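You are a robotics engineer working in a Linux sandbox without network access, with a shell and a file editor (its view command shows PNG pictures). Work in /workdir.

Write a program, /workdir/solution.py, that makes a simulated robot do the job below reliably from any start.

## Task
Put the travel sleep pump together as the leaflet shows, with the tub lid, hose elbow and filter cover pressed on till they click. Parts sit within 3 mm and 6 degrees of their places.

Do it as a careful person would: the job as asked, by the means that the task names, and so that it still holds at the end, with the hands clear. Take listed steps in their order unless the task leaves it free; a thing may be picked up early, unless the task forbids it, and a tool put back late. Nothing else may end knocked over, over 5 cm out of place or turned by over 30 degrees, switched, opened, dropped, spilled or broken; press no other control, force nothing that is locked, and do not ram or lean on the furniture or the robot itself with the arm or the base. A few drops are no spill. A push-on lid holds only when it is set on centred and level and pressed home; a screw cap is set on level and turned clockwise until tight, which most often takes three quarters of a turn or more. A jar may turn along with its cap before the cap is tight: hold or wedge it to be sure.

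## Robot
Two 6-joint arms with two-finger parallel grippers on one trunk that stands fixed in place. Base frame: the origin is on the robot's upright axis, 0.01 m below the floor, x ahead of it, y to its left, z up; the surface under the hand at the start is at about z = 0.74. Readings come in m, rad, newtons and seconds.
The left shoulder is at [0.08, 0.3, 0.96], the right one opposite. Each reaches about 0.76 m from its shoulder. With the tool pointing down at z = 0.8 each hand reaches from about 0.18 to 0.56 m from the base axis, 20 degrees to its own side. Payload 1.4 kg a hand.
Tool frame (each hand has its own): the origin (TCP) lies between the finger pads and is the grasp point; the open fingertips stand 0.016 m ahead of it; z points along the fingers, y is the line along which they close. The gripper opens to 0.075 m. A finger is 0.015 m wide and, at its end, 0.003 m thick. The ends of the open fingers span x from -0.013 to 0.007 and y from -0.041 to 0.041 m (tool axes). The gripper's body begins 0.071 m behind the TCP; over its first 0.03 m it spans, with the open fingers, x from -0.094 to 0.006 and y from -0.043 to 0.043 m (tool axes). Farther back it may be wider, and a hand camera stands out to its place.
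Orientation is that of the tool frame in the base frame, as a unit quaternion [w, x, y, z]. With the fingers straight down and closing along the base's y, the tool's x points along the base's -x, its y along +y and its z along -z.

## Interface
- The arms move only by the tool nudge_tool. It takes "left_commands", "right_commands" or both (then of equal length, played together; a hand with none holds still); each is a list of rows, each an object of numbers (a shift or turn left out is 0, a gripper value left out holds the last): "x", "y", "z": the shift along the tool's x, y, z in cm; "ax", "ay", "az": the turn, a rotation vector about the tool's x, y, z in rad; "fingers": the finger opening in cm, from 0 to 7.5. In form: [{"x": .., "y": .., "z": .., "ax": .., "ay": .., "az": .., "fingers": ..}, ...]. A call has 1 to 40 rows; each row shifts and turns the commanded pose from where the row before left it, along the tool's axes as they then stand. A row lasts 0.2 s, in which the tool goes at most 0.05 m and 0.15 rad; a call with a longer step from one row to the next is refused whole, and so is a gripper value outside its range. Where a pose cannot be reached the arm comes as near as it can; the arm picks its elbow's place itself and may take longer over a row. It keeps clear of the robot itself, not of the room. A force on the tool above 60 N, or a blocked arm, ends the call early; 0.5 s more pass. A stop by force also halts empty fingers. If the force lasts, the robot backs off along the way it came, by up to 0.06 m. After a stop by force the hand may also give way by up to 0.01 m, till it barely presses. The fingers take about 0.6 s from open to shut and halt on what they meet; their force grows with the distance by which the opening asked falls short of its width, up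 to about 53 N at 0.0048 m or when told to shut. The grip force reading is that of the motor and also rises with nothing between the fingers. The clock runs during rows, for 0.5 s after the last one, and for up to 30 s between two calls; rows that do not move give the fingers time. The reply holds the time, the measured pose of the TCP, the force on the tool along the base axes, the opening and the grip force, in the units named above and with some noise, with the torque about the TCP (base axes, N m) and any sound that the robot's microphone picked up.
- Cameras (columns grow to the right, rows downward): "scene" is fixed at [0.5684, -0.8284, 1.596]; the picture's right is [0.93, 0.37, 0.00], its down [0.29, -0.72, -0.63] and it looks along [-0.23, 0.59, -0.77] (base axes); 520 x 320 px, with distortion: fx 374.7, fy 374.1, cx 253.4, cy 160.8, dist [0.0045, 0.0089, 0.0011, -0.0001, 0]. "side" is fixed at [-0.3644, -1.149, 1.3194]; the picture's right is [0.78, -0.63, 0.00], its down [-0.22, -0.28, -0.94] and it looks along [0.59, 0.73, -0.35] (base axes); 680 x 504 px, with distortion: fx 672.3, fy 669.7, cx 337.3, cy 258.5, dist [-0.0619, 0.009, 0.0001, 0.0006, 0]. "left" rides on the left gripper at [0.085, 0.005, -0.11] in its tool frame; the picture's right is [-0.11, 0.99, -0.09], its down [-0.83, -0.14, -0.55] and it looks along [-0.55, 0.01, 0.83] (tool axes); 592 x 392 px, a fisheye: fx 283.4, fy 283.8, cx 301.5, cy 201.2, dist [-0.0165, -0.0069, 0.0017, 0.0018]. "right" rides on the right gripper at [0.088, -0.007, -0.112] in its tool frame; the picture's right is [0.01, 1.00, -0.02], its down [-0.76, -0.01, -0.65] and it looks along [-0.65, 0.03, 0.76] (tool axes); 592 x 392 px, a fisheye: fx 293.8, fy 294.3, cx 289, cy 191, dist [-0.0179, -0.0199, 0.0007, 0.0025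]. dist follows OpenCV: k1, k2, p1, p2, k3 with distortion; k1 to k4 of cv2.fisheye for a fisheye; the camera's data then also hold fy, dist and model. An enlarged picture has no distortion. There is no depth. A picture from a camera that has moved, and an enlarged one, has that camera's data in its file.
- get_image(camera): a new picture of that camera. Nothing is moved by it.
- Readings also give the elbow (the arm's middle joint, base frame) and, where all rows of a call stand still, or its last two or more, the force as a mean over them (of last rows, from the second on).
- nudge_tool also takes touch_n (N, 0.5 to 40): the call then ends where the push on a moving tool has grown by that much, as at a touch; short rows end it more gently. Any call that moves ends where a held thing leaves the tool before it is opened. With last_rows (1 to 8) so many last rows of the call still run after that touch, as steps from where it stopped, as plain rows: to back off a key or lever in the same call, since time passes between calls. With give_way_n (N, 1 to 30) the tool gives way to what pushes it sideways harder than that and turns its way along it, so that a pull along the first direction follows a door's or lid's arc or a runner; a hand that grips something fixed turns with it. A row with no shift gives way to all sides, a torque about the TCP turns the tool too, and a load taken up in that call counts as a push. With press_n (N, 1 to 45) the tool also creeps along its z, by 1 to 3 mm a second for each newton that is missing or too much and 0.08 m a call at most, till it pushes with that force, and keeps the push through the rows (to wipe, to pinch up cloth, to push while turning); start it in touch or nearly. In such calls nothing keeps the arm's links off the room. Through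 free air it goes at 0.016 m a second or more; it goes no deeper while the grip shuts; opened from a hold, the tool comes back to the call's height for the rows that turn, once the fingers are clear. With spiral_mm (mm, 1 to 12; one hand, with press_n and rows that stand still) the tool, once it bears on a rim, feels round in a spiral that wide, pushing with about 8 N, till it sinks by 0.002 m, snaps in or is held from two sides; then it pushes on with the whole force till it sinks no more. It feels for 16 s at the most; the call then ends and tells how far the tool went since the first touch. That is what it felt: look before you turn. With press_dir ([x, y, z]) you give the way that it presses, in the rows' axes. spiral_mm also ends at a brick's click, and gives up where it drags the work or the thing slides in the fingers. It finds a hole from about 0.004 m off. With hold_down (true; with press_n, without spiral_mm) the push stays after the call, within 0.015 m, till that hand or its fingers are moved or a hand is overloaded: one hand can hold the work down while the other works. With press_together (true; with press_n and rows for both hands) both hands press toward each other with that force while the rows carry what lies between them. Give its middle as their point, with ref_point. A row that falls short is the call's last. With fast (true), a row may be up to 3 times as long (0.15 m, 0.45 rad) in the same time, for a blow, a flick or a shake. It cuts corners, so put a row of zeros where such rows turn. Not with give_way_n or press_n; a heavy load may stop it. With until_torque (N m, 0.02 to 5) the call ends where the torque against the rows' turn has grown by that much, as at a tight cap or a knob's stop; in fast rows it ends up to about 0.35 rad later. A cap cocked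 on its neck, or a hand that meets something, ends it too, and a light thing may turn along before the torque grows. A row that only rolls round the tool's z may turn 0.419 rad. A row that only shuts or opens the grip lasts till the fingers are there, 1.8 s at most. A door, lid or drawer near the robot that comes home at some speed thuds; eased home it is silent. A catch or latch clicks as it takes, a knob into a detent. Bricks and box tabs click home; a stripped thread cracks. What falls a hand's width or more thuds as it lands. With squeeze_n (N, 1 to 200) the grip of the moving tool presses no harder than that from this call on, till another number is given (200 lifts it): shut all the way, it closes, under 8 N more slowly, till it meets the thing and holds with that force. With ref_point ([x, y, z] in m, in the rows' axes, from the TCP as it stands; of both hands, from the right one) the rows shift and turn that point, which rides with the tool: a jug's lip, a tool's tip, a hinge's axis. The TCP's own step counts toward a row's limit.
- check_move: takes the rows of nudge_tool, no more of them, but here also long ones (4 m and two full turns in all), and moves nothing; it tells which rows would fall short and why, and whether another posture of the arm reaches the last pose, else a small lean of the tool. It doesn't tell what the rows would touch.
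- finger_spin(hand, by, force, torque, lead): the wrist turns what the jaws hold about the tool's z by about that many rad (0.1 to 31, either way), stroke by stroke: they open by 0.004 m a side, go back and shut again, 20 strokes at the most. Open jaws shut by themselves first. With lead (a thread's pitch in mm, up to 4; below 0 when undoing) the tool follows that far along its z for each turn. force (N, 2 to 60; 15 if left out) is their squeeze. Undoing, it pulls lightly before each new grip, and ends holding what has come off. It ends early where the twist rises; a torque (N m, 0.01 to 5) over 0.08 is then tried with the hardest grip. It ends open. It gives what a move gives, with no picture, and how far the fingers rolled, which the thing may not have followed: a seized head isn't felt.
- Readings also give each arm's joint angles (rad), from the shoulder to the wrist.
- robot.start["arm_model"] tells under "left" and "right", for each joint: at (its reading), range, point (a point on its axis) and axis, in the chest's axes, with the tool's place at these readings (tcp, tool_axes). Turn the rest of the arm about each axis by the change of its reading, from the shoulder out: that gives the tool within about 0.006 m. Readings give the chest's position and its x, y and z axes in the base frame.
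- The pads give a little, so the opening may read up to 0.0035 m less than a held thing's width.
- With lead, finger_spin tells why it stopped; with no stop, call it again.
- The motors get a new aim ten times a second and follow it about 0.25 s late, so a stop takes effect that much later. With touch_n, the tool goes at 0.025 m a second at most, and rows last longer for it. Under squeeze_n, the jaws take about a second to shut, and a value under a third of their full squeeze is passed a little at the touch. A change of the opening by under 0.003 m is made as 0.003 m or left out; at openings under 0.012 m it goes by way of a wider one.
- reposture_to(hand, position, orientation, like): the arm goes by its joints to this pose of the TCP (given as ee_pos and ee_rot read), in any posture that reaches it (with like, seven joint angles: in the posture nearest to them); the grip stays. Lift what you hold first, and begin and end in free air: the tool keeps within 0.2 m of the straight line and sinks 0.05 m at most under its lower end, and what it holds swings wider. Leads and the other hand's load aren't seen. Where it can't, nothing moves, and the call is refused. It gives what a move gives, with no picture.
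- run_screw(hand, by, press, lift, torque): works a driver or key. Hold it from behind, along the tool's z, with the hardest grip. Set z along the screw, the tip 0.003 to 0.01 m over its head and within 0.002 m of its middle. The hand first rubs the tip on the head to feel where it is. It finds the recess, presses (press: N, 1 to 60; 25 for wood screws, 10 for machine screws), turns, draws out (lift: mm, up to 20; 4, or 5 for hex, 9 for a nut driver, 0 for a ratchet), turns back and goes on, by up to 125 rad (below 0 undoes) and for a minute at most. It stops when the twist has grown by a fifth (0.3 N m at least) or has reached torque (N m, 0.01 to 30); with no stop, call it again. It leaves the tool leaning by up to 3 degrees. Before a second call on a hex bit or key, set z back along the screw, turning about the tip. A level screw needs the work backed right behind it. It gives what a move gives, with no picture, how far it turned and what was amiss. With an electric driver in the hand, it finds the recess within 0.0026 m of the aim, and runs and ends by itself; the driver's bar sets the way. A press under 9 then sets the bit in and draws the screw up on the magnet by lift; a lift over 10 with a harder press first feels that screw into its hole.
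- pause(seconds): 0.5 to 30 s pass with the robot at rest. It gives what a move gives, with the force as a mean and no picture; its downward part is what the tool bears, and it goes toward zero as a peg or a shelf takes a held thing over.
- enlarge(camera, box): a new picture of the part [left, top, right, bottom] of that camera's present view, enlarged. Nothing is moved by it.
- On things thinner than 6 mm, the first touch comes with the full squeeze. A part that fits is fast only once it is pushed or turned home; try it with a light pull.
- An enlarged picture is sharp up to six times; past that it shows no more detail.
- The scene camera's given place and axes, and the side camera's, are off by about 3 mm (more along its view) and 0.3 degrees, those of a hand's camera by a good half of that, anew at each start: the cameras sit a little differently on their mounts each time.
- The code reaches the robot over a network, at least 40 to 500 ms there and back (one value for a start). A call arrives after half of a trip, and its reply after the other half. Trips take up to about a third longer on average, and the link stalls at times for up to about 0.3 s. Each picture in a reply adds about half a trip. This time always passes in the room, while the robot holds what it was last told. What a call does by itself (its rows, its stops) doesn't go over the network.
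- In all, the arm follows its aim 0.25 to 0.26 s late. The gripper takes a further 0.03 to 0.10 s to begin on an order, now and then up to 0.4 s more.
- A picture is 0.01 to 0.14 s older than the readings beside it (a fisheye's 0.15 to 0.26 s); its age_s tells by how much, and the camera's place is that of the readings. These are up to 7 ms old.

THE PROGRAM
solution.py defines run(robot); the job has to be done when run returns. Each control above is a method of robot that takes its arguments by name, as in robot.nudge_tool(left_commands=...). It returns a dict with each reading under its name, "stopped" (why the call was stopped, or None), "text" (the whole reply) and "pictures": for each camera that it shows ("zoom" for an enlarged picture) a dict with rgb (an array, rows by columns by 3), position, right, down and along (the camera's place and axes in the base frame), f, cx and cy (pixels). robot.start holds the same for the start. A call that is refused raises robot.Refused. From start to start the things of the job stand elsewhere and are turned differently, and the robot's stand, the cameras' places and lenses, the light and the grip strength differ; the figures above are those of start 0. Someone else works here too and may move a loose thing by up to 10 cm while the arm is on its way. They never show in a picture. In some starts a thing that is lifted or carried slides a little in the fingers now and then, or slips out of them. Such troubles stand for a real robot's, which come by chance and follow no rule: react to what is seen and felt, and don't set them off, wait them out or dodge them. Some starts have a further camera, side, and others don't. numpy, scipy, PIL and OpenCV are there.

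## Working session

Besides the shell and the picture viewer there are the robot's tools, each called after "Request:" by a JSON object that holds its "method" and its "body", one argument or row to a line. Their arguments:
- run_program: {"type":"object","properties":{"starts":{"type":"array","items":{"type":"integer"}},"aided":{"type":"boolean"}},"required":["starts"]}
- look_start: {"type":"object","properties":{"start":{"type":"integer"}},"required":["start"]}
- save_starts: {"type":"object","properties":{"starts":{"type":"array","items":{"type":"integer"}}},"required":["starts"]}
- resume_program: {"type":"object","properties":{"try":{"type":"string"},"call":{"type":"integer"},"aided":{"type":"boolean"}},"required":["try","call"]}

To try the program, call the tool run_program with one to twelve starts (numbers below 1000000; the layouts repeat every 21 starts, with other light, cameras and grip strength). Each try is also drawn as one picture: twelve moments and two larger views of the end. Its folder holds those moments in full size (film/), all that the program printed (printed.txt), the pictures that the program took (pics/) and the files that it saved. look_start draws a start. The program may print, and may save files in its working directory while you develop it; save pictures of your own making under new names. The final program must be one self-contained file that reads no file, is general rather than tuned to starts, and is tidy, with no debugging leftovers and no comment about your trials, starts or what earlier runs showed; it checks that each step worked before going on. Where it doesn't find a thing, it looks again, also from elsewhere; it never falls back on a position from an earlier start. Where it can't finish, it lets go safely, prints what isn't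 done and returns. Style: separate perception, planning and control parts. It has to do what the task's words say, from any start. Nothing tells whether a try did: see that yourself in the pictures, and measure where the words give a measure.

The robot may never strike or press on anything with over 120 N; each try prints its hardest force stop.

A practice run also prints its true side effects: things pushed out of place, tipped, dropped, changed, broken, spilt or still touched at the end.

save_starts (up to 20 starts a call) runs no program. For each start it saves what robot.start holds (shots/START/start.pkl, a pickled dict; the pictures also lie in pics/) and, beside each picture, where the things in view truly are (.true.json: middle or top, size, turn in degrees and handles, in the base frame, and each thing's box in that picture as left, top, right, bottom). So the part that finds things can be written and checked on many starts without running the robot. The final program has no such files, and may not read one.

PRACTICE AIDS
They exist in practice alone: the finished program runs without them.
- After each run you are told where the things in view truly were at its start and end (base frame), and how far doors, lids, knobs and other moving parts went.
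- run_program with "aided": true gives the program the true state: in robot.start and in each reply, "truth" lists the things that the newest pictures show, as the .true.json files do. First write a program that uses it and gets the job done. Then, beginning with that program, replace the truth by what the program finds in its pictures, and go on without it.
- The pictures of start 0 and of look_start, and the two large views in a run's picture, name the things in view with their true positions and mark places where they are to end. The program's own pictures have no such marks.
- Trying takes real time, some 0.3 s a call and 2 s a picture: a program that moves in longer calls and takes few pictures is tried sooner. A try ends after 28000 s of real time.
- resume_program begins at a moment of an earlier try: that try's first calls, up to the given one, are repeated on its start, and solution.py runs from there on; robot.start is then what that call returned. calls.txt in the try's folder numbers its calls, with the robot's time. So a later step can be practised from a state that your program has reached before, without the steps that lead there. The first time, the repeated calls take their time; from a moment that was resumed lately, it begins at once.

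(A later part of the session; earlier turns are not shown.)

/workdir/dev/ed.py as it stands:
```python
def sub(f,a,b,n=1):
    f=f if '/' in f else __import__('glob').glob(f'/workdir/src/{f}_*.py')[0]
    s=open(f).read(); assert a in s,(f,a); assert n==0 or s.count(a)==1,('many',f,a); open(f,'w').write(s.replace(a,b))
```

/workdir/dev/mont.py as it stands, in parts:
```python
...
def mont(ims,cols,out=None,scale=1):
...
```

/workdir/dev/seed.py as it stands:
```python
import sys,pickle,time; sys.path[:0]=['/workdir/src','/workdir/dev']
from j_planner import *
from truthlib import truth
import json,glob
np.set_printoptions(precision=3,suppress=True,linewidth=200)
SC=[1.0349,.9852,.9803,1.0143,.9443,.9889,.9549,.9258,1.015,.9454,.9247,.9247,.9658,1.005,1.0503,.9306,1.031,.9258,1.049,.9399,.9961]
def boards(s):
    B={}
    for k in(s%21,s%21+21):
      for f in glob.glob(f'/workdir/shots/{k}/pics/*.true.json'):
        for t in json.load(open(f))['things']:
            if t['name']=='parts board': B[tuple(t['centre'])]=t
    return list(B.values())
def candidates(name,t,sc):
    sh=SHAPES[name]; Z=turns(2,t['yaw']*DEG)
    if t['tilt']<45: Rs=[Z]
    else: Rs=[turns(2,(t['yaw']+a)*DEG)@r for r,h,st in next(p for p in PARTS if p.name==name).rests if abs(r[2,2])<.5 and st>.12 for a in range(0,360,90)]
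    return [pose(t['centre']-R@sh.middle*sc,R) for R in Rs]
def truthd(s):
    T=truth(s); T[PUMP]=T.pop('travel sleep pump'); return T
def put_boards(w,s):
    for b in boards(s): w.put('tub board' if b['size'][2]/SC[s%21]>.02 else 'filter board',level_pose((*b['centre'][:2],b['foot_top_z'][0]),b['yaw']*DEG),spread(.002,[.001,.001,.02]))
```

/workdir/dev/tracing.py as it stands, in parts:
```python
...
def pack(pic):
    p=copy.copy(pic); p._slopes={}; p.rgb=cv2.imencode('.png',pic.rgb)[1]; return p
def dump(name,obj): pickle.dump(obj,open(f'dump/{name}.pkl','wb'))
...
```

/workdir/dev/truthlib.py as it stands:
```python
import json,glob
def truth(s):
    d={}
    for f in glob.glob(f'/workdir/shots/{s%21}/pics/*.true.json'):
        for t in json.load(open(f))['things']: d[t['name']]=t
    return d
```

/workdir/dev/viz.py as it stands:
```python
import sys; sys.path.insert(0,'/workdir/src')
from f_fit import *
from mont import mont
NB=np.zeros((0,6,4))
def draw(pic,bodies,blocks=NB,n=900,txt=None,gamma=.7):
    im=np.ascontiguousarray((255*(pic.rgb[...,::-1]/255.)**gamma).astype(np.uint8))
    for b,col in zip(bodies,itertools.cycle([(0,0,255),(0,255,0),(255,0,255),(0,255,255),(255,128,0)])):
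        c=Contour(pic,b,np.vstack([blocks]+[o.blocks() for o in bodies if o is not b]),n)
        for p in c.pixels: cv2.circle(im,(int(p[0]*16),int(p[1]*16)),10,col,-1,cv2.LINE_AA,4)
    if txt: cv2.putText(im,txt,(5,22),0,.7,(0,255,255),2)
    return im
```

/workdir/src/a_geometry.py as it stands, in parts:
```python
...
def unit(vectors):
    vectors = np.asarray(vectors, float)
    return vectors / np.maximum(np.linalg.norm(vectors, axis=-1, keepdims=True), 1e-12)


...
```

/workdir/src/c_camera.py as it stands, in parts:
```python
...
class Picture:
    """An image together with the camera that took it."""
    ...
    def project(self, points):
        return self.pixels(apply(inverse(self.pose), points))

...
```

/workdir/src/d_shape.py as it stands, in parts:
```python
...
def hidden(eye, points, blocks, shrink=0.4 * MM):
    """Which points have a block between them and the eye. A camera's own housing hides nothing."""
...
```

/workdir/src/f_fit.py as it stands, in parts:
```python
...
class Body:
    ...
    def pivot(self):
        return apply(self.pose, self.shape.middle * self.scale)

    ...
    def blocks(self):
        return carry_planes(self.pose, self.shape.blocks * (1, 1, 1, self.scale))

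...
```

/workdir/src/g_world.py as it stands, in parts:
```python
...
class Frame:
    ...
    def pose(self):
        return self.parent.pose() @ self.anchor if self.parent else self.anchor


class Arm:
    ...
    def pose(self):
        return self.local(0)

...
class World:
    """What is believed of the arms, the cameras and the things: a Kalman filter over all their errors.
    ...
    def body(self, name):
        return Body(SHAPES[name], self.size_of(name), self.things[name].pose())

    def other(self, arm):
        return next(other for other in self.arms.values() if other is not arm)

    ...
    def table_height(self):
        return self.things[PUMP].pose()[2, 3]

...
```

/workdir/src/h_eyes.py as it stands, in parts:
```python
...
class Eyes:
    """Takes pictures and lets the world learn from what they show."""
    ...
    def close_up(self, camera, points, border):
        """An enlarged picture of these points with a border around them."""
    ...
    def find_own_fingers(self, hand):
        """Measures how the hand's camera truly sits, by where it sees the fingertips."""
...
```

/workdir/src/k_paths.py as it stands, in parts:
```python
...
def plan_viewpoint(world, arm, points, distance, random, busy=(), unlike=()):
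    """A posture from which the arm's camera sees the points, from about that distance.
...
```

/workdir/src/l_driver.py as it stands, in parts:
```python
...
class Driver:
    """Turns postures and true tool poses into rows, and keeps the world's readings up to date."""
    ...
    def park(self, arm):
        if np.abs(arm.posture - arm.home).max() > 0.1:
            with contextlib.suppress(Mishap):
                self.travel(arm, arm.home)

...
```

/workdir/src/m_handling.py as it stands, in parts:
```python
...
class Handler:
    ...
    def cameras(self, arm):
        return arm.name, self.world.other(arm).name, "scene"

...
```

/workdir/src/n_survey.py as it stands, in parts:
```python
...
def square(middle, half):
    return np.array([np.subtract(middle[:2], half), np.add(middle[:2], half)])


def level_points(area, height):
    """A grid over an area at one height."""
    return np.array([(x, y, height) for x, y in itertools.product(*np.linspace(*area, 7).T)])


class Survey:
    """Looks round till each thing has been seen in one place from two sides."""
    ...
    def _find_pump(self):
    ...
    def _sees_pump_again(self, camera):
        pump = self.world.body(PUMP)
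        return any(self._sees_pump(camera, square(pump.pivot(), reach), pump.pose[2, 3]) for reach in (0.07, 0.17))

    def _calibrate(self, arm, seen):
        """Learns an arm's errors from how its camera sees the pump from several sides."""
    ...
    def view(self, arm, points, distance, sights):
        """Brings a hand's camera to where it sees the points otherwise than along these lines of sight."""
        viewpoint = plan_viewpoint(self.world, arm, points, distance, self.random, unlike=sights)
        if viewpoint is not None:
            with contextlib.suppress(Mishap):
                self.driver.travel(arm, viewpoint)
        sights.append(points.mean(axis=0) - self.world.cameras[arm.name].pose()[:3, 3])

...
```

Request:
{"method": "run_program", "body": {
  "starts": [24,33,34,35,36,37,38,39,40,41]
}}

```text
start 24: the program ran to its end; ended at 83 s after 42 calls; force stops 0; side effects: none; picture: runs/019_start24/film.png
truly, at the start (base frame, m): travel sleep pump middle [0.429, -0.042, 0.768], turned 176.0 degrees; water tub middle [0.408, 0.198, 0.759], turned 93.0 degrees; baffle middle [0.595, 0.247, 0.754], turned -8.0 degrees; tub seal middle [0.509, 0.292, 0.741], turned 68.0 degrees; pleated filter middle [0.502, -0.341, 0.744], turned -13.0 degrees; coarse filter middle [0.604, -0.253, 0.744], turned 94.0 degrees; tub lid middle [0.587, 0.155, 0.756], turned 70.0 degrees; hose elbow middle [0.65, -0.367, 0.741], turned -30.0 degrees; filter cover middle [0.49, -0.237, 0.746], turned -101.0 degrees; parts board middle [0.546, 0.229, 0.731], turned -108.0 degrees
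truly, at the end (base frame, m): travel sleep pump middle [0.429, -0.042, 0.768], turned 176.0 degrees; water tub middle [0.408, 0.198, 0.759], turned 93.0 degrees; baffle middle [0.595, 0.247, 0.754], turned -8.0 degrees; tub seal middle [0.509, 0.292, 0.741], turned 68.0 degrees; pleated filter middle [0.502, -0.341, 0.744], turned -13.0 degrees; coarse filter middle [0.604, -0.253, 0.744], turned 94.0 degrees; tub lid middle [0.587, 0.155, 0.756], turned 70.0 degrees; hose elbow middle [0.65, -0.367, 0.741], turned -30.0 degrees; filter cover middle [0.49, -0.237, 0.746], turned -101.0 degrees; parts board middle [0.546, 0.229, 0.731], turned -108.0 degrees
15 cpu 5

start 33: the program ran to its end; ended at 79 s after 42 calls; force stops 0; side effects: none; picture: runs/019_start33/film.png
truly, at the start (base frame, m): travel sleep pump middle [0.5, 0.021, 0.779], turned 163.0 degrees; water tub middle [0.587, -0.25, 0.77], turned 31.0 degrees; baffle middle [0.516, -0.284, 0.766], turned 104.0 degrees; tub seal middle [0.414, -0.295, 0.754], turned -88.0 degrees; pleated filter middle [0.512, 0.254, 0.756], turned -60.0 degrees; coarse filter middle [0.576, 0.219, 0.756], turned -88.0 degrees; tub lid middle [0.529, -0.375, 0.768], turned -126.0 degrees; hose elbow middle [0.707, 0.237, 0.754], turned 77.0 degrees; filter cover middle [0.481, 0.33, 0.758], turned 145.0 degrees; parts board middle [0.476, -0.339, 0.744], turned -88.0 degrees
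truly, at the end (base frame, m): travel sleep pump middle [0.5, 0.021, 0.779], turned 163.0 degrees; water tub middle [0.587, -0.25, 0.77], turned 31.0 degrees; baffle middle [0.516, -0.284, 0.766], turned 104.0 degrees; tub seal middle [0.414, -0.295, 0.754], turned -88.0 degrees; pleated filter middle [0.512, 0.254, 0.756], turned -60.0 degrees; coarse filter middle [0.576, 0.219, 0.756], turned -88.0 degrees; tub lid middle [0.529, -0.375, 0.768], turned -126.0 degrees; hose elbow middle [0.707, 0.237, 0.754], turned 77.0 degrees; filter cover middle [0.481, 0.33, 0.758], turned 145.0 degrees; parts board middle [0.476, -0.339, 0.744], turned -88.0 degrees
15 cpu 5

start 34: the program ran to its end; ended at 77 s after 43 calls; force stops 0; side effects: none; picture: runs/019_start34/film.png
truly, at the start (base frame, m): travel sleep pump middle [0.479, 0.106, 0.781], turned -39.0 degrees; water tub middle [0.503, -0.235, 0.772], turned -174.0 degrees; baffle middle [0.593, -0.091, 0.767], turned -28.0 degrees; tub seal middle [0.488, -0.127, 0.754], turned -74.0 degrees; pleated filter middle [0.373, 0.358, 0.757], turned 83.0 degrees; coarse filter middle [0.415, 0.345, 0.757], turned -95.0 degrees; tub lid middle [0.625, -0.169, 0.769], turned -60.0 degrees; hose elbow middle [0.528, 0.4, 0.754], turned -62.0 degrees; filter cover middle [0.362, 0.445, 0.759], turned 61.0 degrees; parts board middle [0.477, 0.396, 0.743], turned -88.0 degrees; parts board middle [0.561, -0.156, 0.745], turned -74.0 degrees
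truly, at the end (base frame, m): travel sleep pump middle [0.562, 0.13, 0.781], turned -40.0 degrees; water tub middle [0.503, -0.235, 0.772], turned -174.0 degrees; baffle middle [0.593, -0.091, 0.767], turned -28.0 degrees; tub seal middle [0.488, -0.127, 0.754], turned -74.0 degrees; pleated filter middle [0.373, 0.358, 0.757], turned 83.0 degrees; coarse filter middle [0.415, 0.345, 0.757], turned -95.0 degrees; tub lid middle [0.625, -0.169, 0.769], turned -60.0 degrees; hose elbow middle [0.528, 0.4, 0.754], turned -62.0 degrees; filter cover middle [0.362, 0.445, 0.759], turned 61.0 degrees; parts board middle [0.477, 0.396, 0.743], turned -88.0 degrees; parts board middle [0.561, -0.156, 0.745], turned -74.0 degrees
15 cpu 5

start 35: the program ran to its end; ended at 92 s after 42 calls; force stops 0; side effects: none; picture: runs/019_start35/film.png
truly, at the start (base frame, m): travel sleep pump middle [0.44, -0.198, 0.777], turned -9.0 degrees; water tub middle [0.347, -0.52, 0.768], turned 103.0 degrees; baffle middle [0.568, -0.411, 0.763], turned 124.0 degrees; tub seal middle [0.406, -0.4, 0.749], turned 67.0 degrees; pleated filter middle [0.443, 0.04, 0.752], turned 46.0 degrees; coarse filter middle [0.544, 0.054, 0.752], turned 27.0 degrees; tub lid middle [0.514, -0.543, 0.764], turned 39.0 degrees; hose elbow middle [0.672, 0.116, 0.749], turned 143.0 degrees; filter cover middle [0.581, 0.149, 0.754], turned -42.0 degrees; parts board middle [0.468, -0.459, 0.739], turned -102.0 degrees
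truly, at the end (base frame, m): travel sleep pump middle [0.44, -0.198, 0.777], turned -9.0 degrees; water tub middle [0.347, -0.52, 0.768], turned 103.0 degrees; baffle middle [0.568, -0.411, 0.763], turned 124.0 degrees; tub seal middle [0.406, -0.4, 0.749], turned 67.0 degrees; pleated filter middle [0.443, 0.04, 0.752], turned 46.0 degrees; coarse filter middle [0.544, 0.054, 0.752], turned 27.0 degrees; tub lid middle [0.514, -0.543, 0.764], turned 39.0 degrees; hose elbow middle [0.672, 0.116, 0.749], turned 143.0 degrees; filter cover middle [0.581, 0.149, 0.754], turned -42.0 degrees; parts board middle [0.468, -0.459, 0.739], turned -102.0 degrees
15 cpu 4

start 36: the program ran to its end; ended at 70 s after 42 calls; force stops 0; side effects: none; picture: runs/019_start36/film.png
truly, at the start (base frame, m): travel sleep pump middle [0.543, -0.005, 0.775], turned -42.0 degrees; water tub middle [0.506, -0.353, 0.766], turned -59.0 degrees; baffle middle [0.648, -0.209, 0.762], turned 58.0 degrees; tub seal middle [0.535, -0.226, 0.75], turned -134.0 degrees; pleated filter middle [0.459, 0.247, 0.753], turned -44.0 degrees; coarse filter middle [0.492, 0.283, 0.753], turned 45.0 degrees; tub lid middle [0.672, -0.29, 0.764], turned -80.0 degrees; hose elbow middle [0.555, 0.364, 0.75], turned 79.0 degrees; filter cover middle [0.429, 0.356, 0.754], turned 132.0 degrees; parts board middle [0.531, 0.314, 0.739], turned -62.0 degrees
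truly, at the end (base frame, m): travel sleep pump middle [0.543, -0.005, 0.775], turned -42.0 degrees; water tub middle [0.506, -0.353, 0.766], turned -59.0 degrees; baffle middle [0.648, -0.209, 0.762], turned 58.0 degrees; tub seal middle [0.535, -0.226, 0.75], turned -134.0 degrees; pleated filter middle [0.459, 0.247, 0.753], turned -44.0 degrees; coarse filter middle [0.492, 0.283, 0.753], turned 45.0 degrees; tub lid middle [0.672, -0.29, 0.764], turned -80.0 degrees; hose elbow middle [0.555, 0.364, 0.75], turned 79.0 degrees; filter cover middle [0.429, 0.356, 0.754], turned 132.0 degrees; parts board middle [0.531, 0.314, 0.739], turned -62.0 degrees
15 cpu 4

start 37: the program ran to its end; ended at 93 s after 42 calls; force stops 0; side effects: none; picture: runs/019_start37/film.png
truly, at the start (base frame, m): travel sleep pump middle [0.514, -0.082, 0.787], turned -7.0 degrees; water tub middle [0.598, 0.247, 0.778], turned 122.0 degrees; baffle middle [0.431, 0.142, 0.773], turned -58.0 degrees; tub seal middle [0.583, 0.144, 0.76], turned 95.0 degrees; pleated filter middle [0.659, -0.255, 0.762], turned -134.0 degrees; coarse filter middle [0.529, -0.408, 0.762], turned -129.0 degrees; tub lid middle [0.447, 0.231, 0.775], turned 95.0 degrees; hose elbow middle [0.507, -0.279, 0.76], turned -144.0 degrees; filter cover middle [0.633, -0.38, 0.765], turned -25.0 degrees; parts board middle [0.515, 0.187, 0.75], turned 95.0 degrees; parts board middle [0.582, -0.343, 0.748], turned 116.0 degrees
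truly, at the end (base frame, m): travel sleep pump middle [0.514, -0.082, 0.787], turned -7.0 degrees; water tub middle [0.598, 0.247, 0.778], turned 122.0 degrees; baffle middle [0.431, 0.142, 0.773], turned -58.0 degrees; tub seal middle [0.583, 0.144, 0.76], turned 95.0 degrees; pleated filter middle [0.659, -0.255, 0.762], turned -134.0 degrees; coarse filter middle [0.529, -0.408, 0.762], turned -129.0 degrees; tub lid middle [0.447, 0.231, 0.775], turned 95.0 degrees; hose elbow middle [0.507, -0.279, 0.76], turned -144.0 degrees; filter cover middle [0.633, -0.38, 0.765], turned -25.0 degrees; parts board middle [0.515, 0.187, 0.75], turned 95.0 degrees; parts board middle [0.582, -0.343, 0.748], turned 116.0 degrees
15 cpu 5

start 38: the program ran to its end; ended at 86 s after 42 calls; force stops 0; side effects: none; picture: runs/019_start38/film.png
truly, at the start (base frame, m): travel sleep pump middle [0.498, -0.087, 0.78], turned 61.0 degrees; water tub middle [0.39, -0.409, 0.772], turned 130.0 degrees; baffle middle [0.591, -0.341, 0.768], turned -22.0 degrees; tub seal middle [0.458, -0.342, 0.756], turned 45.0 degrees; pleated filter middle [0.528, 0.153, 0.758], turned 62.0 degrees; coarse filter middle [0.71, 0.027, 0.751], turned 84.0 degrees; tub lid middle [0.553, -0.451, 0.769], turned -143.0 degrees; hose elbow middle [0.707, 0.265, 0.75], turned 90.0 degrees; filter cover middle [0.544, 0.218, 0.76], turned -123.0 degrees; parts board middle [0.512, -0.382, 0.747], turned -97.0 degrees
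truly, at the end (base frame, m): travel sleep pump middle [0.498, -0.087, 0.78], turned 61.0 degrees; water tub middle [0.39, -0.409, 0.772], turned 130.0 degrees; baffle middle [0.591, -0.341, 0.768], turned -22.0 degrees; tub seal middle [0.458, -0.342, 0.756], turned 45.0 degrees; pleated filter middle [0.528, 0.153, 0.758], turned 62.0 degrees; coarse filter middle [0.71, 0.027, 0.751], turned 84.0 degrees; tub lid middle [0.553, -0.451, 0.769], turned -143.0 degrees; hose elbow middle [0.707, 0.265, 0.75], turned 90.0 degrees; filter cover middle [0.544, 0.218, 0.76], turned -123.0 degrees; parts board middle [0.512, -0.382, 0.747], turned -97.0 degrees
15 cpu 4

start 39: the program ran to its end; ended at 83 s after 46 calls; force stops 0; side effects: none; picture: runs/019_start39/film.png
truly, at the start (base frame, m): travel sleep pump middle [0.498, -0.133, 0.771], turned 46.0 degrees; water tub middle [0.377, -0.482, 0.762], turned 115.0 degrees; baffle middle [0.555, -0.385, 0.757], turned -112.0 degrees; tub seal middle [0.426, -0.36, 0.743], turned 69.0 degrees; pleated filter middle [0.433, 0.173, 0.746], turned -55.0 degrees; coarse filter middle [0.552, 0.105, 0.746], turned 56.0 degrees; tub lid middle [0.527, -0.474, 0.758], turned -107.0 degrees; hose elbow middle [0.629, 0.163, 0.743], turned -9.0 degrees; filter cover middle [0.503, 0.262, 0.748], turned -116.0 degrees; parts board middle [0.494, -0.416, 0.733], turned -102.0 degrees; parts board middle [0.536, 0.154, 0.731], turned -121.0 degrees
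truly, at the end (base frame, m): travel sleep pump middle [0.498, -0.133, 0.771], turned 46.0 degrees; water tub middle [0.377, -0.482, 0.762], turned 115.0 degrees; baffle middle [0.555, -0.385, 0.757], turned -112.0 degrees; tub seal middle [0.426, -0.36, 0.743], turned 69.0 degrees; pleated filter middle [0.433, 0.173, 0.746], turned -55.0 degrees; coarse filter middle [0.552, 0.105, 0.746], turned 56.0 degrees; tub lid middle [0.527, -0.474, 0.758], turned -107.0 degrees; hose elbow middle [0.629, 0.163, 0.743], turned -9.0 degrees; filter cover middle [0.503, 0.262, 0.748], turned -116.0 degrees; parts board middle [0.494, -0.416, 0.733], turned -102.0 degrees; parts board middle [0.536, 0.154, 0.731], turned -121.0 degrees
15 cpu 5

start 40: the program ran to its end; ended at 91 s after 42 calls; force stops 0; side effects: none; picture: runs/019_start40/film.png
truly, at the start (base frame, m): travel sleep pump middle [0.527, -0.13, 0.765], turned 78.0 degrees; water tub middle [0.471, 0.074, 0.757], turned 93.0 degrees; baffle middle [0.646, 0.176, 0.753], turned -10.0 degrees; tub seal middle [0.49, 0.179, 0.741], turned 108.0 degrees; pleated filter middle [0.416, -0.429, 0.743], turned 123.0 degrees; coarse filter middle [0.57, -0.377, 0.743], turned -178.0 degrees; tub lid middle [0.645, 0.104, 0.754], turned -78.0 degrees; hose elbow middle [0.487, -0.329, 0.741], turned -132.0 degrees; filter cover middle [0.43, -0.324, 0.745], turned 10.0 degrees; parts board middle [0.519, -0.407, 0.73], turned -91.0 degrees
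truly, at the end (base frame, m): travel sleep pump middle [0.527, -0.13, 0.765], turned 78.0 degrees; water tub middle [0.471, 0.074, 0.757], turned 93.0 degrees; baffle middle [0.646, 0.176, 0.753], turned -10.0 degrees; tub seal middle [0.49, 0.179, 0.741], turned 108.0 degrees; pleated filter middle [0.416, -0.429, 0.743], turned 123.0 degrees; coarse filter middle [0.57, -0.377, 0.743], turned -178.0 degrees; tub lid middle [0.645, 0.104, 0.754], turned -78.0 degrees; hose elbow middle [0.487, -0.329, 0.741], turned -132.0 degrees; filter cover middle [0.43, -0.324, 0.745], turned 10.0 degrees; parts board middle [0.519, -0.407, 0.73], turned -91.0 degrees
15 cpu 4

start 41: the program ran to its end; ended at 75 s after 41 calls; force stops 0; side effects: none; picture: runs/019_start41/film.png
truly, at the start (base frame, m): travel sleep pump middle [0.416, 0.008, 0.779], turned 165.0 degrees; water tub middle [0.399, -0.375, 0.77], turned -25.0 degrees; baffle middle [0.626, -0.353, 0.765], turned -59.0 degrees; tub seal middle [0.53, -0.267, 0.752], turned 93.0 degrees; pleated filter middle [0.455, 0.178, 0.755], turned -142.0 degrees; coarse filter middle [0.56, 0.196, 0.755], turned 30.0 degrees; tub lid middle [0.586, -0.425, 0.767], turned -117.0 degrees; hose elbow middle [0.675, 0.145, 0.752], turned -87.0 degrees; filter cover middle [0.481, 0.295, 0.757], turned 67.0 degrees; parts board middle [0.554, -0.354, 0.743], turned -117.0 degrees
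truly, at the end (base frame, m): travel sleep pump middle [0.416, 0.008, 0.779], turned 165.0 degrees; water tub middle [0.399, -0.375, 0.77], turned -25.0 degrees; baffle middle [0.626, -0.353, 0.765], turned -59.0 degrees; tub seal middle [0.53, -0.267, 0.752], turned 93.0 degrees; pleated filter middle [0.455, 0.178, 0.755], turned -142.0 degrees; coarse filter middle [0.56, 0.196, 0.755], turned 30.0 degrees; tub lid middle [0.586, -0.425, 0.767], turned -117.0 degrees; hose elbow middle [0.675, 0.145, 0.752], turned -87.0 degrees; filter cover middle [0.481, 0.295, 0.757], turned 67.0 degrees; parts board middle [0.573, 0.19, 0.741], turned -101.0 degrees; parts board middle [0.554, -0.354, 0.743], turned -117.0 degrees
15 cpu 5
```

```bash
cd /workdir && export OPENBLAS_NUM_THREADS=1 && grep -v '^t' runs/019_start34/trace.txt | cut -c1-100 | head -30; cat > dev/alb.py <<'E'
from seed import *
from viz import draw,mont
def unpack(p): p.rgb=cv2.imdecode(p.rgb,1); return p
def load(s):
    w,al=pickle.load(open(sorted(glob.glob(f'/workdir/runs/01[89]_start{s}/dump/album.pkl'))[-1],'rb'))
    return w,[(unpack(p),a) for p,a in al]
if __name__=='__main__':
    w,al=load(int(sys.argv[1])); mont([p.rgb[...,::-1] for p,a in al],5,'/workdir/view/m.png',.55); print([(p.camera,*p.size) for p,a in al])
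E
python dev/alb.py 30
```

```text
  search1 scene pump n370 1.7s sup 0.73 shown 0.33 col 1.00 at [480 109 778]
  fit1 scene pump sup 0.71 shown 0.34 [0.2 0.0 -0.0|-0.2 -0.2 -0.2] 
  search2 left pump n25 0.3s sup 0.87 shown 0.54 col 1.00 at [457 121 773]
  fit2 left pump sup 0.87 shown 0.54 [-0.0 0.0 0.1|0.0 0.0 -0.0] 
  search3 right pump n25 0.3s sup 0.88 shown 0.75 col 1.00 at [458 110 791]
  fit3 right pump sup 0.88 shown 0.75 [0.0 0.1 -0.1|0.0 0.0 0.0] 
  fit4 left pump sup 0.85 shown 0.65 [0.2 -4.7 -0.2|-0.5 0.1 0.0] 
  fit5 left pump sup 0.25 shown 0.57 [-2.4 -3.8 3.3|0.6 0.9 -0.1] REJECT
  search4 left pump n25 0.3s sup 0.67 shown 0.43 col 1.00 at [569 134 784]
  fit6 left pump sup 0.66 shown 0.43 [0.3 -0.3 -0.1|-0.0 -0.1 -0.0] 
  fit7 left pump sup 0.82 shown 0.62 [-2.0 -5.4 0.2|-0.4 -0.1 0.1] 
  fit8 right pump sup 0.84 shown 0.77 [-3.0 3.4 4.8|0.8 -0.1 0.1] 
  fit9 right pump sup 0.76 shown 0.68 [-0.4 1.0 -1.0|-0.1 0.3 -0.0] 
  fit10 right pump sup 0.85 shown 0.80 [1.1 -1.4 2.4|0.4 -0.1 -0.1] 
[('scene', np.int64(520), np.int64(321)), ('left', np.int64(592), np.int64(592)), ('right', np.int64(592), np.int64(592)), ('scene', np.int64(520), np.int64(321)), ('left', np.int64(592), np.int64(592)), ('left', np.int64(592), np.int64(592)), ('left', np.int64(592), np.int64(592)), ('scene', np.int64(520), np.int64(321)), ('side', np.int64(680), np.int64(507)), ('scene', np.int64(520), np.int64(321)), ('right', np.int64(592), np.int64(592)), ('right', np.int64(592), np.int64(592)), ('right', np.int64(592), np.int64(592)), ('scene', np.int64(520), np.int64(321)), ('side', np.int64(680), np.int64(507))]
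```

View /workdir/view/m.png

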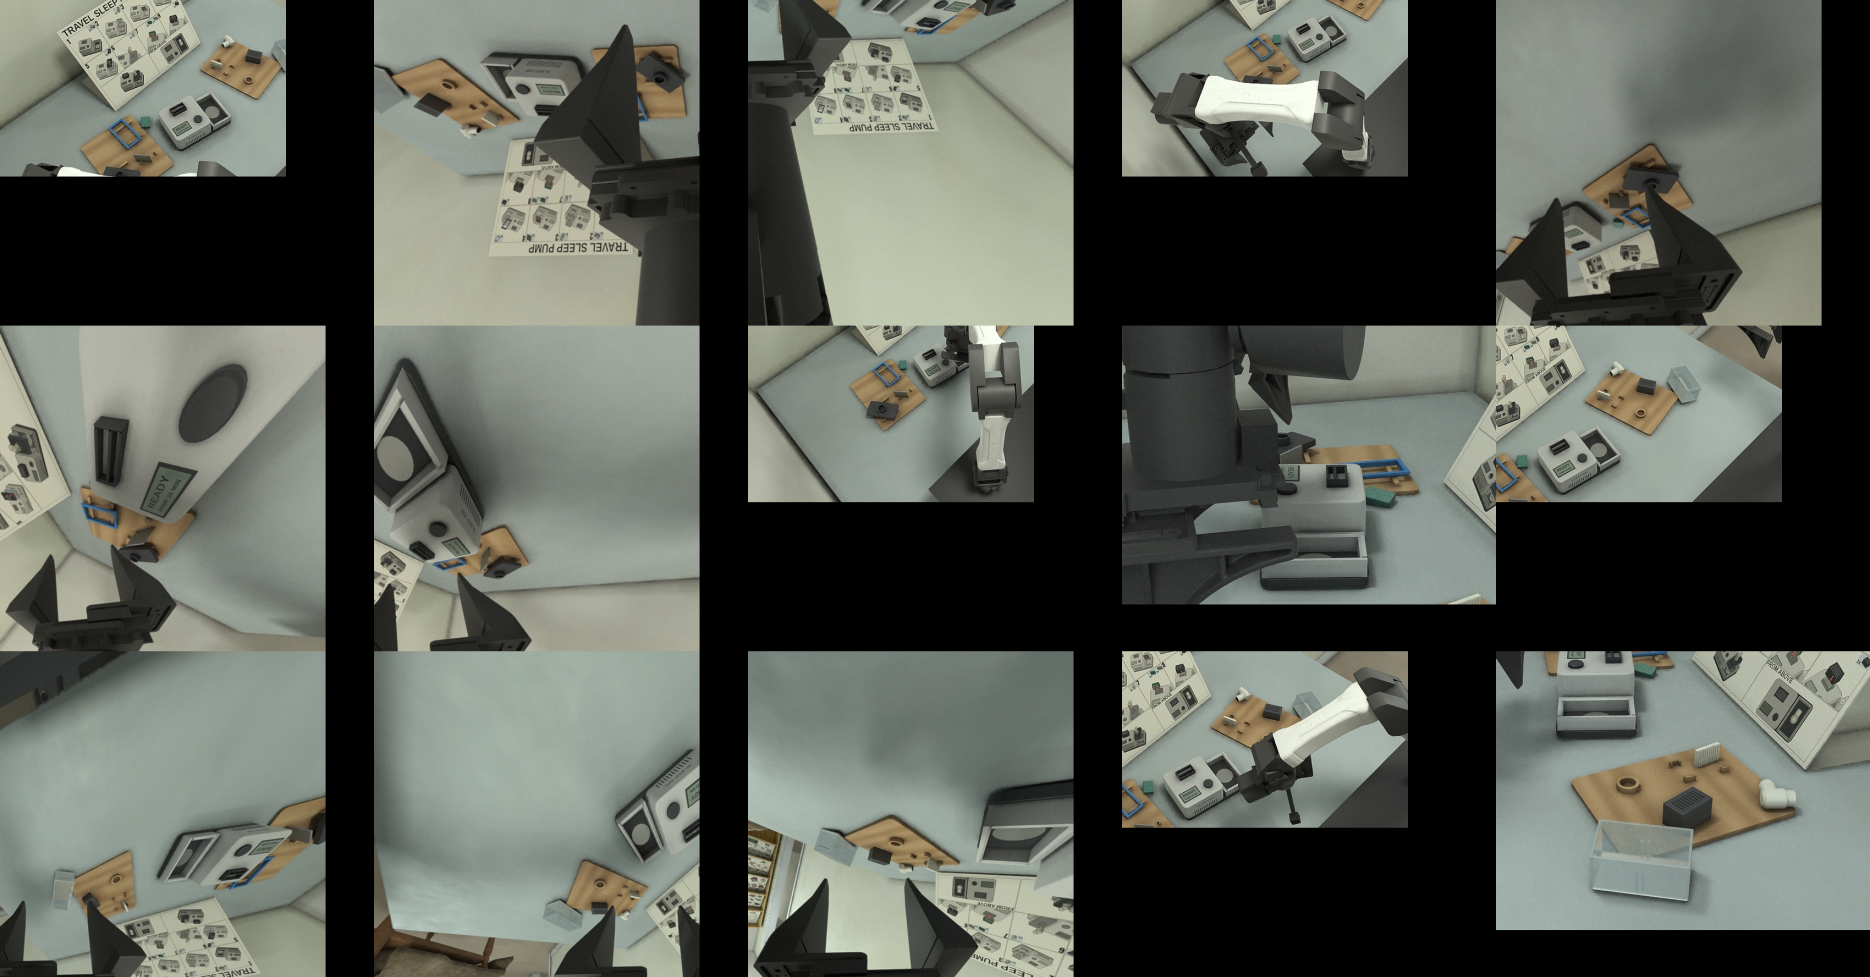

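```bash
cd /workdir && export OPENBLAS_NUM_THREADS=1 && df -h . | tail -1 && cat > /tmp/e1.py <<'E'
import sys; sys.path.insert(0,'/workdir/dev')
from ed import sub
sub('k','''    for sight in unlike:
        costs += 1.5 * (unit(centre - eyes) @ unit(sight)) ** 2
''','''    costs += 4 * np.maximum(0.7 - unit(eyes - centre)[:, 2], 0)
    for sight in unlike:
        costs += 1.5 * (unit(centre - eyes) @ unit(sight)) ** 4
''')
sub('k','''    screens = other.blocks(busy[-1] if len(busy) else None)
''','''    screens = np.vstack([other.blocks(busy[-1] if len(busy) else None), world.body(PUMP).blocks()])
''')
E
python /tmp/e1.py; cat > dev/vp1.py <<'E'
from alb import *
from n_survey import *
rnd=np.random.default_rng(0)
for s in(30,21,26,38):
    w,al=load(s); m=w.body(PUMP).pivot(); z=w.table_height()
    for side,a in zip((1,-1),w.arms.values()):
        spot=(.51,m[1]+side*.25); sights=[]; P=level_points(square(spot,.18),z); out=[]
        for i in range(3):
            q=plan_viewpoint(w,a,P,.45,rnd,unlike=sights); a.posture=q; C=w.cameras[a.name].pose(); sg=P.mean(0)-C[:3,3]; sights.append(sg)
            lens=Picture(pickle.load(open('shots/0/start.pkl','rb'))['pictures'][a.name]); lens.pose=C; px=lens.project(P); vis=np.all((px>0)&(px<lens.size),1)&~hidden(C[:3,3],P,np.vstack([a.blocks(),w.body(PUMP).blocks()]))
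            out.append('d%.2f el%.0f az%.0f vis%.2f'%(np.linalg.norm(sg),math.asin(-unit(sg)[2])/DEG,math.atan2(sg[1],sg[0])/DEG,vis.mean()))
        a.posture=a.home; print(s,a.name,' | '.join(out))
E
python dev/vp1.py
```

```text
/dev/vda        252G  3.5G   78G   5% /
30 left d0.50 el57 az-15 vis0.84 | d0.52 el53 az62 vis0.88 | d0.48 el49 az61 vis0.88
30 right d0.45 el53 az28 vis0.82 | d0.46 el34 az-41 vis0.88 | d0.47 el57 az89 vis0.84
21 left d0.52 el46 az-39 vis0.96 | d0.44 el46 az26 vis0.92 | d0.45 el57 az-95 vis0.92
21 right d0.46 el49 az18 vis0.80 | d0.58 el54 az-59 vis0.92 | d0.41 el48 az-77 vis0.90
26 left d0.56 el43 az-2 vis0.94 | d0.46 el61 az66 vis0.92 | d0.48 el74 az-82 vis0.86
26 right d0.51 el47 az0 vis0.73 | d0.44 el42 az-50 vis0.78 | d0.43 el73 az75 vis0.76
38 left d0.53 el47 az-37 vis0.94 | d0.48 el49 az23 vis0.90 | d0.52 el57 az-83 vis0.94
38 right d0.47 el51 az19 vis0.90 | d0.47 el42 az-54 vis0.84 | d0.40 el49 az54 vis0.84
```

```bash
cd /workdir && cat > dev/run_album.py <<'E'
from tracing import *
def run(robot):
    rnd=np.random.default_rng(0); w=World(robot.start); e=Eyes(robot,w); d=Driver(robot,w,rnd); S=Survey(w,e,d,rnd)
    for hand in HANDS: e.find_own_fingers(hand)
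    S._find_pump(); m=w.body(PUMP).pivot()
    for a,c in [(a,S._sees_pump_again(a.name)) for a in w.arms.values()]: S._calibrate(a,c)
    album=[]; z=w.table_height()
    def snap(cam,spot,half):
        areas=[square(spot,half)]+[square(np.add(spot,np.array(c)*half/2),half/2) for c in itertools.product((1,-1),repeat=2)]
        album.append([(pack(e.close_up(cam,level_points(a,z+.025),.04)),a) for a in areas])
    for side,a in zip((1,-1),w.arms.values()):
        spot=(.51,m[1]+side*.25); sights=[]
        snap('scene',spot,.23)
        if 'side' in e.lenses: snap('side',spot,.23)
        for i in range(3):
            S.view(a,level_points(square(spot,.18),z),.45,sights); snap(a.name,spot,.23)
        d.park(a)
    dump('album',(w,album))
E
```

```text
(no output)
```

Request:
{"method": "run_program", "body": {
  "starts": [21,22,25,26,30,32,36,38]
}}

```text
start 21: the program ran to its end; ended at 91 s after 77 calls; force stops 0; side effects: none; picture: runs/020_start21/film.png
truly, at the start (base frame, m): travel sleep pump middle [0.428, -0.25, 0.788], turned -9.0 degrees; water tub middle [0.469, -0.509, 0.779], turned -32.0 degrees; baffle middle [0.397, -0.495, 0.774], turned 50.0 degrees; tub seal middle [0.3, -0.438, 0.759], turned -58.0 degrees; pleated filter middle [0.411, -0.012, 0.763], turned -159.0 degrees; coarse filter middle [0.42, -0.068, 0.763], turned 100.0 degrees; tub lid middle [0.353, -0.581, 0.776], turned -97.0 degrees; hose elbow middle [0.449, 0.039, 0.761], turned -45.0 degrees; filter cover middle [0.581, 0.037, 0.766], turned -10.0 degrees; parts board middle [0.325, -0.503, 0.751], turned -129.0 degrees
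truly, at the end (base frame, m): travel sleep pump middle [0.428, -0.25, 0.788], turned -9.0 degrees; water tub middle [0.469, -0.509, 0.779], turned -32.0 degrees; baffle middle [0.397, -0.495, 0.774], turned 50.0 degrees; tub seal middle [0.3, -0.438, 0.759], turned -58.0 degrees; pleated filter middle [0.411, -0.012, 0.763], turned -159.0 degrees; coarse filter middle [0.42, -0.068, 0.763], turned 100.0 degrees; tub lid middle [0.353, -0.581, 0.776], turned -97.0 degrees; hose elbow middle [0.449, 0.039, 0.761], turned -45.0 degrees; filter cover middle [0.581, 0.037, 0.766], turned -10.0 degrees; parts board middle [0.325, -0.503, 0.751], turned -129.0 degrees

start 22: the program ran to its end; ended at 103 s after 77 calls; force stops 0; side effects: none; picture: runs/020_start22/film.png
truly, at the start (base frame, m): travel sleep pump middle [0.516, -0.035, 0.767], turned -77.0 degrees; water tub middle [0.459, -0.399, 0.758], turned -2.0 degrees; baffle middle [0.56, -0.216, 0.754], turned -65.0 degrees; tub seal middle [0.456, -0.24, 0.741], turned -75.0 degrees; pleated filter middle [0.494, 0.268, 0.744], turned -120.0 degrees; coarse filter middle [0.475, 0.202, 0.744], turned -78.0 degrees; tub lid middle [0.599, -0.299, 0.756], turned -75.0 degrees; hose elbow middle [0.546, 0.21, 0.741], turned 89.0 degrees; filter cover middle [0.464, 0.291, 0.744], turned 158.0 degrees; parts board middle [0.528, -0.27, 0.732], turned -75.0 degrees
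truly, at the end (base frame, m): travel sleep pump middle [0.516, -0.035, 0.767], turned -77.0 degrees; water tub middle [0.459, -0.399, 0.758], turned -2.0 degrees; baffle middle [0.56, -0.216, 0.754], turned -65.0 degrees; tub seal middle [0.456, -0.24, 0.741], turned -75.0 degrees; pleated filter middle [0.494, 0.268, 0.744], turned -120.0 degrees; coarse filter middle [0.475, 0.202, 0.744], turned -78.0 degrees; tub lid middle [0.599, -0.299, 0.756], turned -75.0 degrees; hose elbow middle [0.546, 0.21, 0.741], turned 89.0 degrees; filter cover middle [0.464, 0.291, 0.744], turned 158.0 degrees; parts board middle [0.528, -0.27, 0.732], turned -75.0 degrees

start 25: the program ran to its end; ended at 81 s after 77 calls; force stops 0; side effects: none; picture: runs/020_start25/film.png
truly, at the start (base frame, m): travel sleep pump middle [0.444, -0.019, 0.776], turned 126.0 degrees; water tub middle [0.424, 0.182, 0.767], turned 166.0 degrees; baffle middle [0.573, 0.328, 0.763], turned -27.0 degrees; tub seal middle [0.444, 0.315, 0.751], turned 92.0 degrees; pleated filter middle [0.436, -0.325, 0.753], turned 19.0 degrees; coarse filter middle [0.653, 0.319, 0.746], turned -97.0 degrees; tub lid middle [0.587, 0.259, 0.765], turned 101.0 degrees; hose elbow middle [0.575, -0.261, 0.751], turned 75.0 degrees; filter cover middle [0.482, -0.226, 0.755], turned 131.0 degrees; parts board middle [0.531, -0.291, 0.74], turned -91.0 degrees; parts board middle [0.524, 0.272, 0.742], turned -86.0 degrees
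truly, at the end (base frame, m): travel sleep pump middle [0.444, -0.019, 0.776], turned 126.0 degrees; water tub middle [0.424, 0.182, 0.767], turned 166.0 degrees; baffle middle [0.573, 0.328, 0.763], turned -27.0 degrees; tub seal middle [0.444, 0.315, 0.751], turned 92.0 degrees; pleated filter middle [0.436, -0.325, 0.753], turned 19.0 degrees; coarse filter middle [0.653, 0.319, 0.746], turned -97.0 degrees; tub lid middle [0.587, 0.259, 0.765], turned 101.0 degrees; hose elbow middle [0.575, -0.261, 0.751], turned 75.0 degrees; filter cover middle [0.482, -0.226, 0.755], turned 131.0 degrees; parts board middle [0.531, -0.291, 0.74], turned -91.0 degrees; parts board middle [0.524, 0.272, 0.742], turned -86.0 degrees

start 26: the program ran to its end; ended at 83 s after 77 calls; force stops 0; side effects: none; picture: runs/020_start26/film.png
truly, at the start (base frame, m): travel sleep pump middle [0.447, 0.105, 0.775], turned 88.0 degrees; water tub middle [0.703, 0.343, 0.766], turned -176.0 degrees; baffle middle [0.534, 0.311, 0.762], turned 144.0 degrees; tub seal middle [0.643, 0.241, 0.749], turned 78.0 degrees; pleated filter middle [0.543, -0.194, 0.751], turned -33.0 degrees; coarse filter middle [0.418, -0.332, 0.751], turned -164.0 degrees; tub lid middle [0.571, 0.381, 0.763], turned 69.0 degrees; hose elbow middle [0.541, -0.325, 0.749], turned -59.0 degrees; filter cover middle [0.421, -0.278, 0.753], turned -75.0 degrees; parts board middle [0.466, -0.242, 0.737], turned 83.0 degrees
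truly, at the end (base frame, m): travel sleep pump middle [0.447, 0.105, 0.775], turned 88.0 degrees; water tub middle [0.703, 0.343, 0.766], turned -176.0 degrees; baffle middle [0.534, 0.311, 0.762], turned 144.0 degrees; tub seal middle [0.643, 0.241, 0.749], turned 78.0 degrees; pleated filter middle [0.543, -0.194, 0.751], turned -33.0 degrees; coarse filter middle [0.418, -0.332, 0.751], turned -164.0 degrees; tub lid middle [0.571, 0.381, 0.763], turned 69.0 degrees; hose elbow middle [0.541, -0.325, 0.749], turned -59.0 degrees; filter cover middle [0.421, -0.278, 0.753], turned -75.0 degrees; parts board middle [0.466, -0.242, 0.737], turned 83.0 degrees

start 30: the program ran to its end; ended at 107 s after 77 calls; force stops 0; side effects: none; picture: runs/020_start30/film.png
truly, at the start (base frame, m): travel sleep pump middle [0.494, 0.084, 0.766], turned -100.0 degrees; water tub middle [0.465, -0.338, 0.754], turned 68.0 degrees; baffle middle [0.501, 0.294, 0.753], turned 41.0 degrees; tub seal middle [0.618, 0.279, 0.741], turned -90.0 degrees; pleated filter middle [0.616, -0.128, 0.743], turned 20.0 degrees; coarse filter middle [0.61, 0.204, 0.73], turned 144.0 degrees; tub lid middle [0.499, 0.378, 0.754], turned 127.0 degrees; hose elbow middle [0.673, -0.237, 0.741], turned 79.0 degrees; filter cover middle [0.546, -0.251, 0.745], turned 29.0 degrees; parts board middle [0.554, -0.195, 0.73], turned 102.0 degrees
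truly, at the end (base frame, m): travel sleep pump middle [0.494, 0.084, 0.766], turned -100.0 degrees; water tub middle [0.465, -0.338, 0.754], turned 68.0 degrees; baffle middle [0.501, 0.294, 0.753], turned 41.0 degrees; tub seal middle [0.618, 0.279, 0.741], turned -90.0 degrees; pleated filter middle [0.616, -0.128, 0.743], turned 20.0 degrees; coarse filter middle [0.61, 0.204, 0.73], turned 144.0 degrees; tub lid middle [0.499, 0.378, 0.754], turned 127.0 degrees; hose elbow middle [0.673, -0.237, 0.741], turned 79.0 degrees; filter cover middle [0.546, -0.251, 0.745], turned 29.0 degrees; parts board middle [0.554, -0.195, 0.73], turned 102.0 degrees

start 32: the program ran to its end; ended at 84 s after 77 calls; force stops 0; side effects: none; picture: runs/020_start32/film.png
truly, at the start (base frame, m): travel sleep pump middle [0.57, 0.076, 0.768], turned -47.0 degrees; water tub middle [0.444, -0.292, 0.76], turned -99.0 degrees; baffle middle [0.509, -0.103, 0.755], turned 97.0 degrees; tub seal middle [0.405, -0.186, 0.743], turned 147.0 degrees; pleated filter middle [0.41, 0.234, 0.746], turned -79.0 degrees; coarse filter middle [0.471, 0.438, 0.738], turned -17.0 degrees; tub lid middle [0.556, -0.199, 0.757], turned -39.0 degrees; hose elbow middle [0.42, 0.307, 0.744], turned 43.0 degrees; filter cover middle [0.623, 0.323, 0.744], turned 67.0 degrees; parts board middle [0.483, 0.291, 0.733], turned -79.0 degrees; parts board middle [0.474, -0.184, 0.735], turned -59.0 degrees
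truly, at the end (base frame, m): travel sleep pump middle [0.57, 0.076, 0.768], turned -47.0 degrees; water tub middle [0.444, -0.292, 0.76], turned -99.0 degrees; baffle middle [0.509, -0.103, 0.755], turned 97.0 degrees; tub seal middle [0.405, -0.186, 0.743], turned 147.0 degrees; pleated filter middle [0.41, 0.234, 0.746], turned -79.0 degrees; coarse filter middle [0.471, 0.438, 0.738], turned -17.0 degrees; tub lid middle [0.556, -0.199, 0.757], turned -39.0 degrees; hose elbow middle [0.42, 0.307, 0.744], turned 43.0 degrees; filter cover middle [0.623, 0.323, 0.744], turned 67.0 degrees; parts board middle [0.483, 0.291, 0.733], turned -79.0 degrees; parts board middle [0.474, -0.184, 0.735], turned -59.0 degrees

start 36: the program ran to its end; ended at 82 s after 77 calls; force stops 0; side effects: none; picture: runs/020_start36/film.png
truly, at the start (base frame, m): travel sleep pump middle [0.543, -0.005, 0.775], turned -42.0 degrees; water tub middle [0.506, -0.353, 0.766], turned -59.0 degrees; baffle middle [0.648, -0.209, 0.762], turned 58.0 degrees; tub seal middle [0.535, -0.226, 0.75], turned -134.0 degrees; pleated filter middle [0.459, 0.247, 0.753], turned -44.0 degrees; coarse filter middle [0.492, 0.283, 0.753], turned 45.0 degrees; tub lid middle [0.672, -0.29, 0.764], turned -80.0 degrees; hose elbow middle [0.555, 0.364, 0.75], turned 79.0 degrees; filter cover middle [0.429, 0.356, 0.754], turned 132.0 degrees; parts board middle [0.531, 0.314, 0.739], turned -62.0 degrees
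truly, at the end (base frame, m): travel sleep pump middle [0.543, -0.005, 0.775], turned -42.0 degrees; water tub middle [0.506, -0.353, 0.766], turned -59.0 degrees; baffle middle [0.648, -0.209, 0.762], turned 58.0 degrees; tub seal middle [0.535, -0.226, 0.75], turned -134.0 degrees; pleated filter middle [0.459, 0.247, 0.753], turned -44.0 degrees; coarse filter middle [0.492, 0.283, 0.753], turned 45.0 degrees; tub lid middle [0.672, -0.29, 0.764], turned -80.0 degrees; hose elbow middle [0.555, 0.364, 0.75], turned 79.0 degrees; filter cover middle [0.429, 0.356, 0.754], turned 132.0 degrees; parts board middle [0.531, 0.314, 0.739], turned -62.0 degrees

start 38: the program ran to its end; ended at 95 s after 77 calls; force stops 0; side effects: none; picture: runs/020_start38/film.png
truly, at the start (base frame, m): travel sleep pump middle [0.498, -0.087, 0.78], turned 61.0 degrees; water tub middle [0.39, -0.409, 0.772], turned 130.0 degrees; baffle middle [0.591, -0.341, 0.768], turned -22.0 degrees; tub seal middle [0.458, -0.342, 0.756], turned 45.0 degrees; pleated filter middle [0.528, 0.153, 0.758], turned 62.0 degrees; coarse filter middle [0.71, 0.027, 0.751], turned 84.0 degrees; tub lid middle [0.553, -0.451, 0.769], turned -143.0 degrees; hose elbow middle [0.707, 0.265, 0.75], turned 90.0 degrees; filter cover middle [0.544, 0.218, 0.76], turned -123.0 degrees; parts board middle [0.512, -0.382, 0.747], turned -97.0 degrees
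truly, at the end (base frame, m): travel sleep pump middle [0.498, -0.087, 0.78], turned 61.0 degrees; water tub middle [0.39, -0.409, 0.772], turned 130.0 degrees; baffle middle [0.591, -0.341, 0.768], turned -22.0 degrees; tub seal middle [0.458, -0.342, 0.756], turned 45.0 degrees; pleated filter middle [0.528, 0.153, 0.758], turned 62.0 degrees; coarse filter middle [0.71, 0.027, 0.751], turned 84.0 degrees; tub lid middle [0.553, -0.451, 0.769], turned -143.0 degrees; hose elbow middle [0.707, 0.265, 0.75], turned 90.0 degrees; filter cover middle [0.544, 0.218, 0.76], turned -123.0 degrees; parts board middle [0.512, -0.382, 0.747], turned -97.0 degrees
```

```bash
cd /workdir && export OPENBLAS_NUM_THREADS=1 && cat > dev/alb.py <<'E'
from seed import *
from viz import draw,mont
def unpack(p): p.rgb=cv2.imdecode(p.rgb,1); return p
def load(s):
    w,al=pickle.load(open(sorted(glob.glob(f'/workdir/runs/*_start{s}/dump/album.pkl'))[-1],'rb'))
    return w,[[(unpack(p),a) for p,a in v] for v in al]
if __name__=='__main__':
    w,al=load(int(sys.argv[1])); mont([cv2.resize(p.rgb[...,::-1],None,fx=300/max(p.size),fy=300/max(p.size),interpolation=3) for v in al[:4] for p,a in v],5,'/workdir/view/m.png')
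E
python dev/alb.py 22
```

```text
(no output)
```

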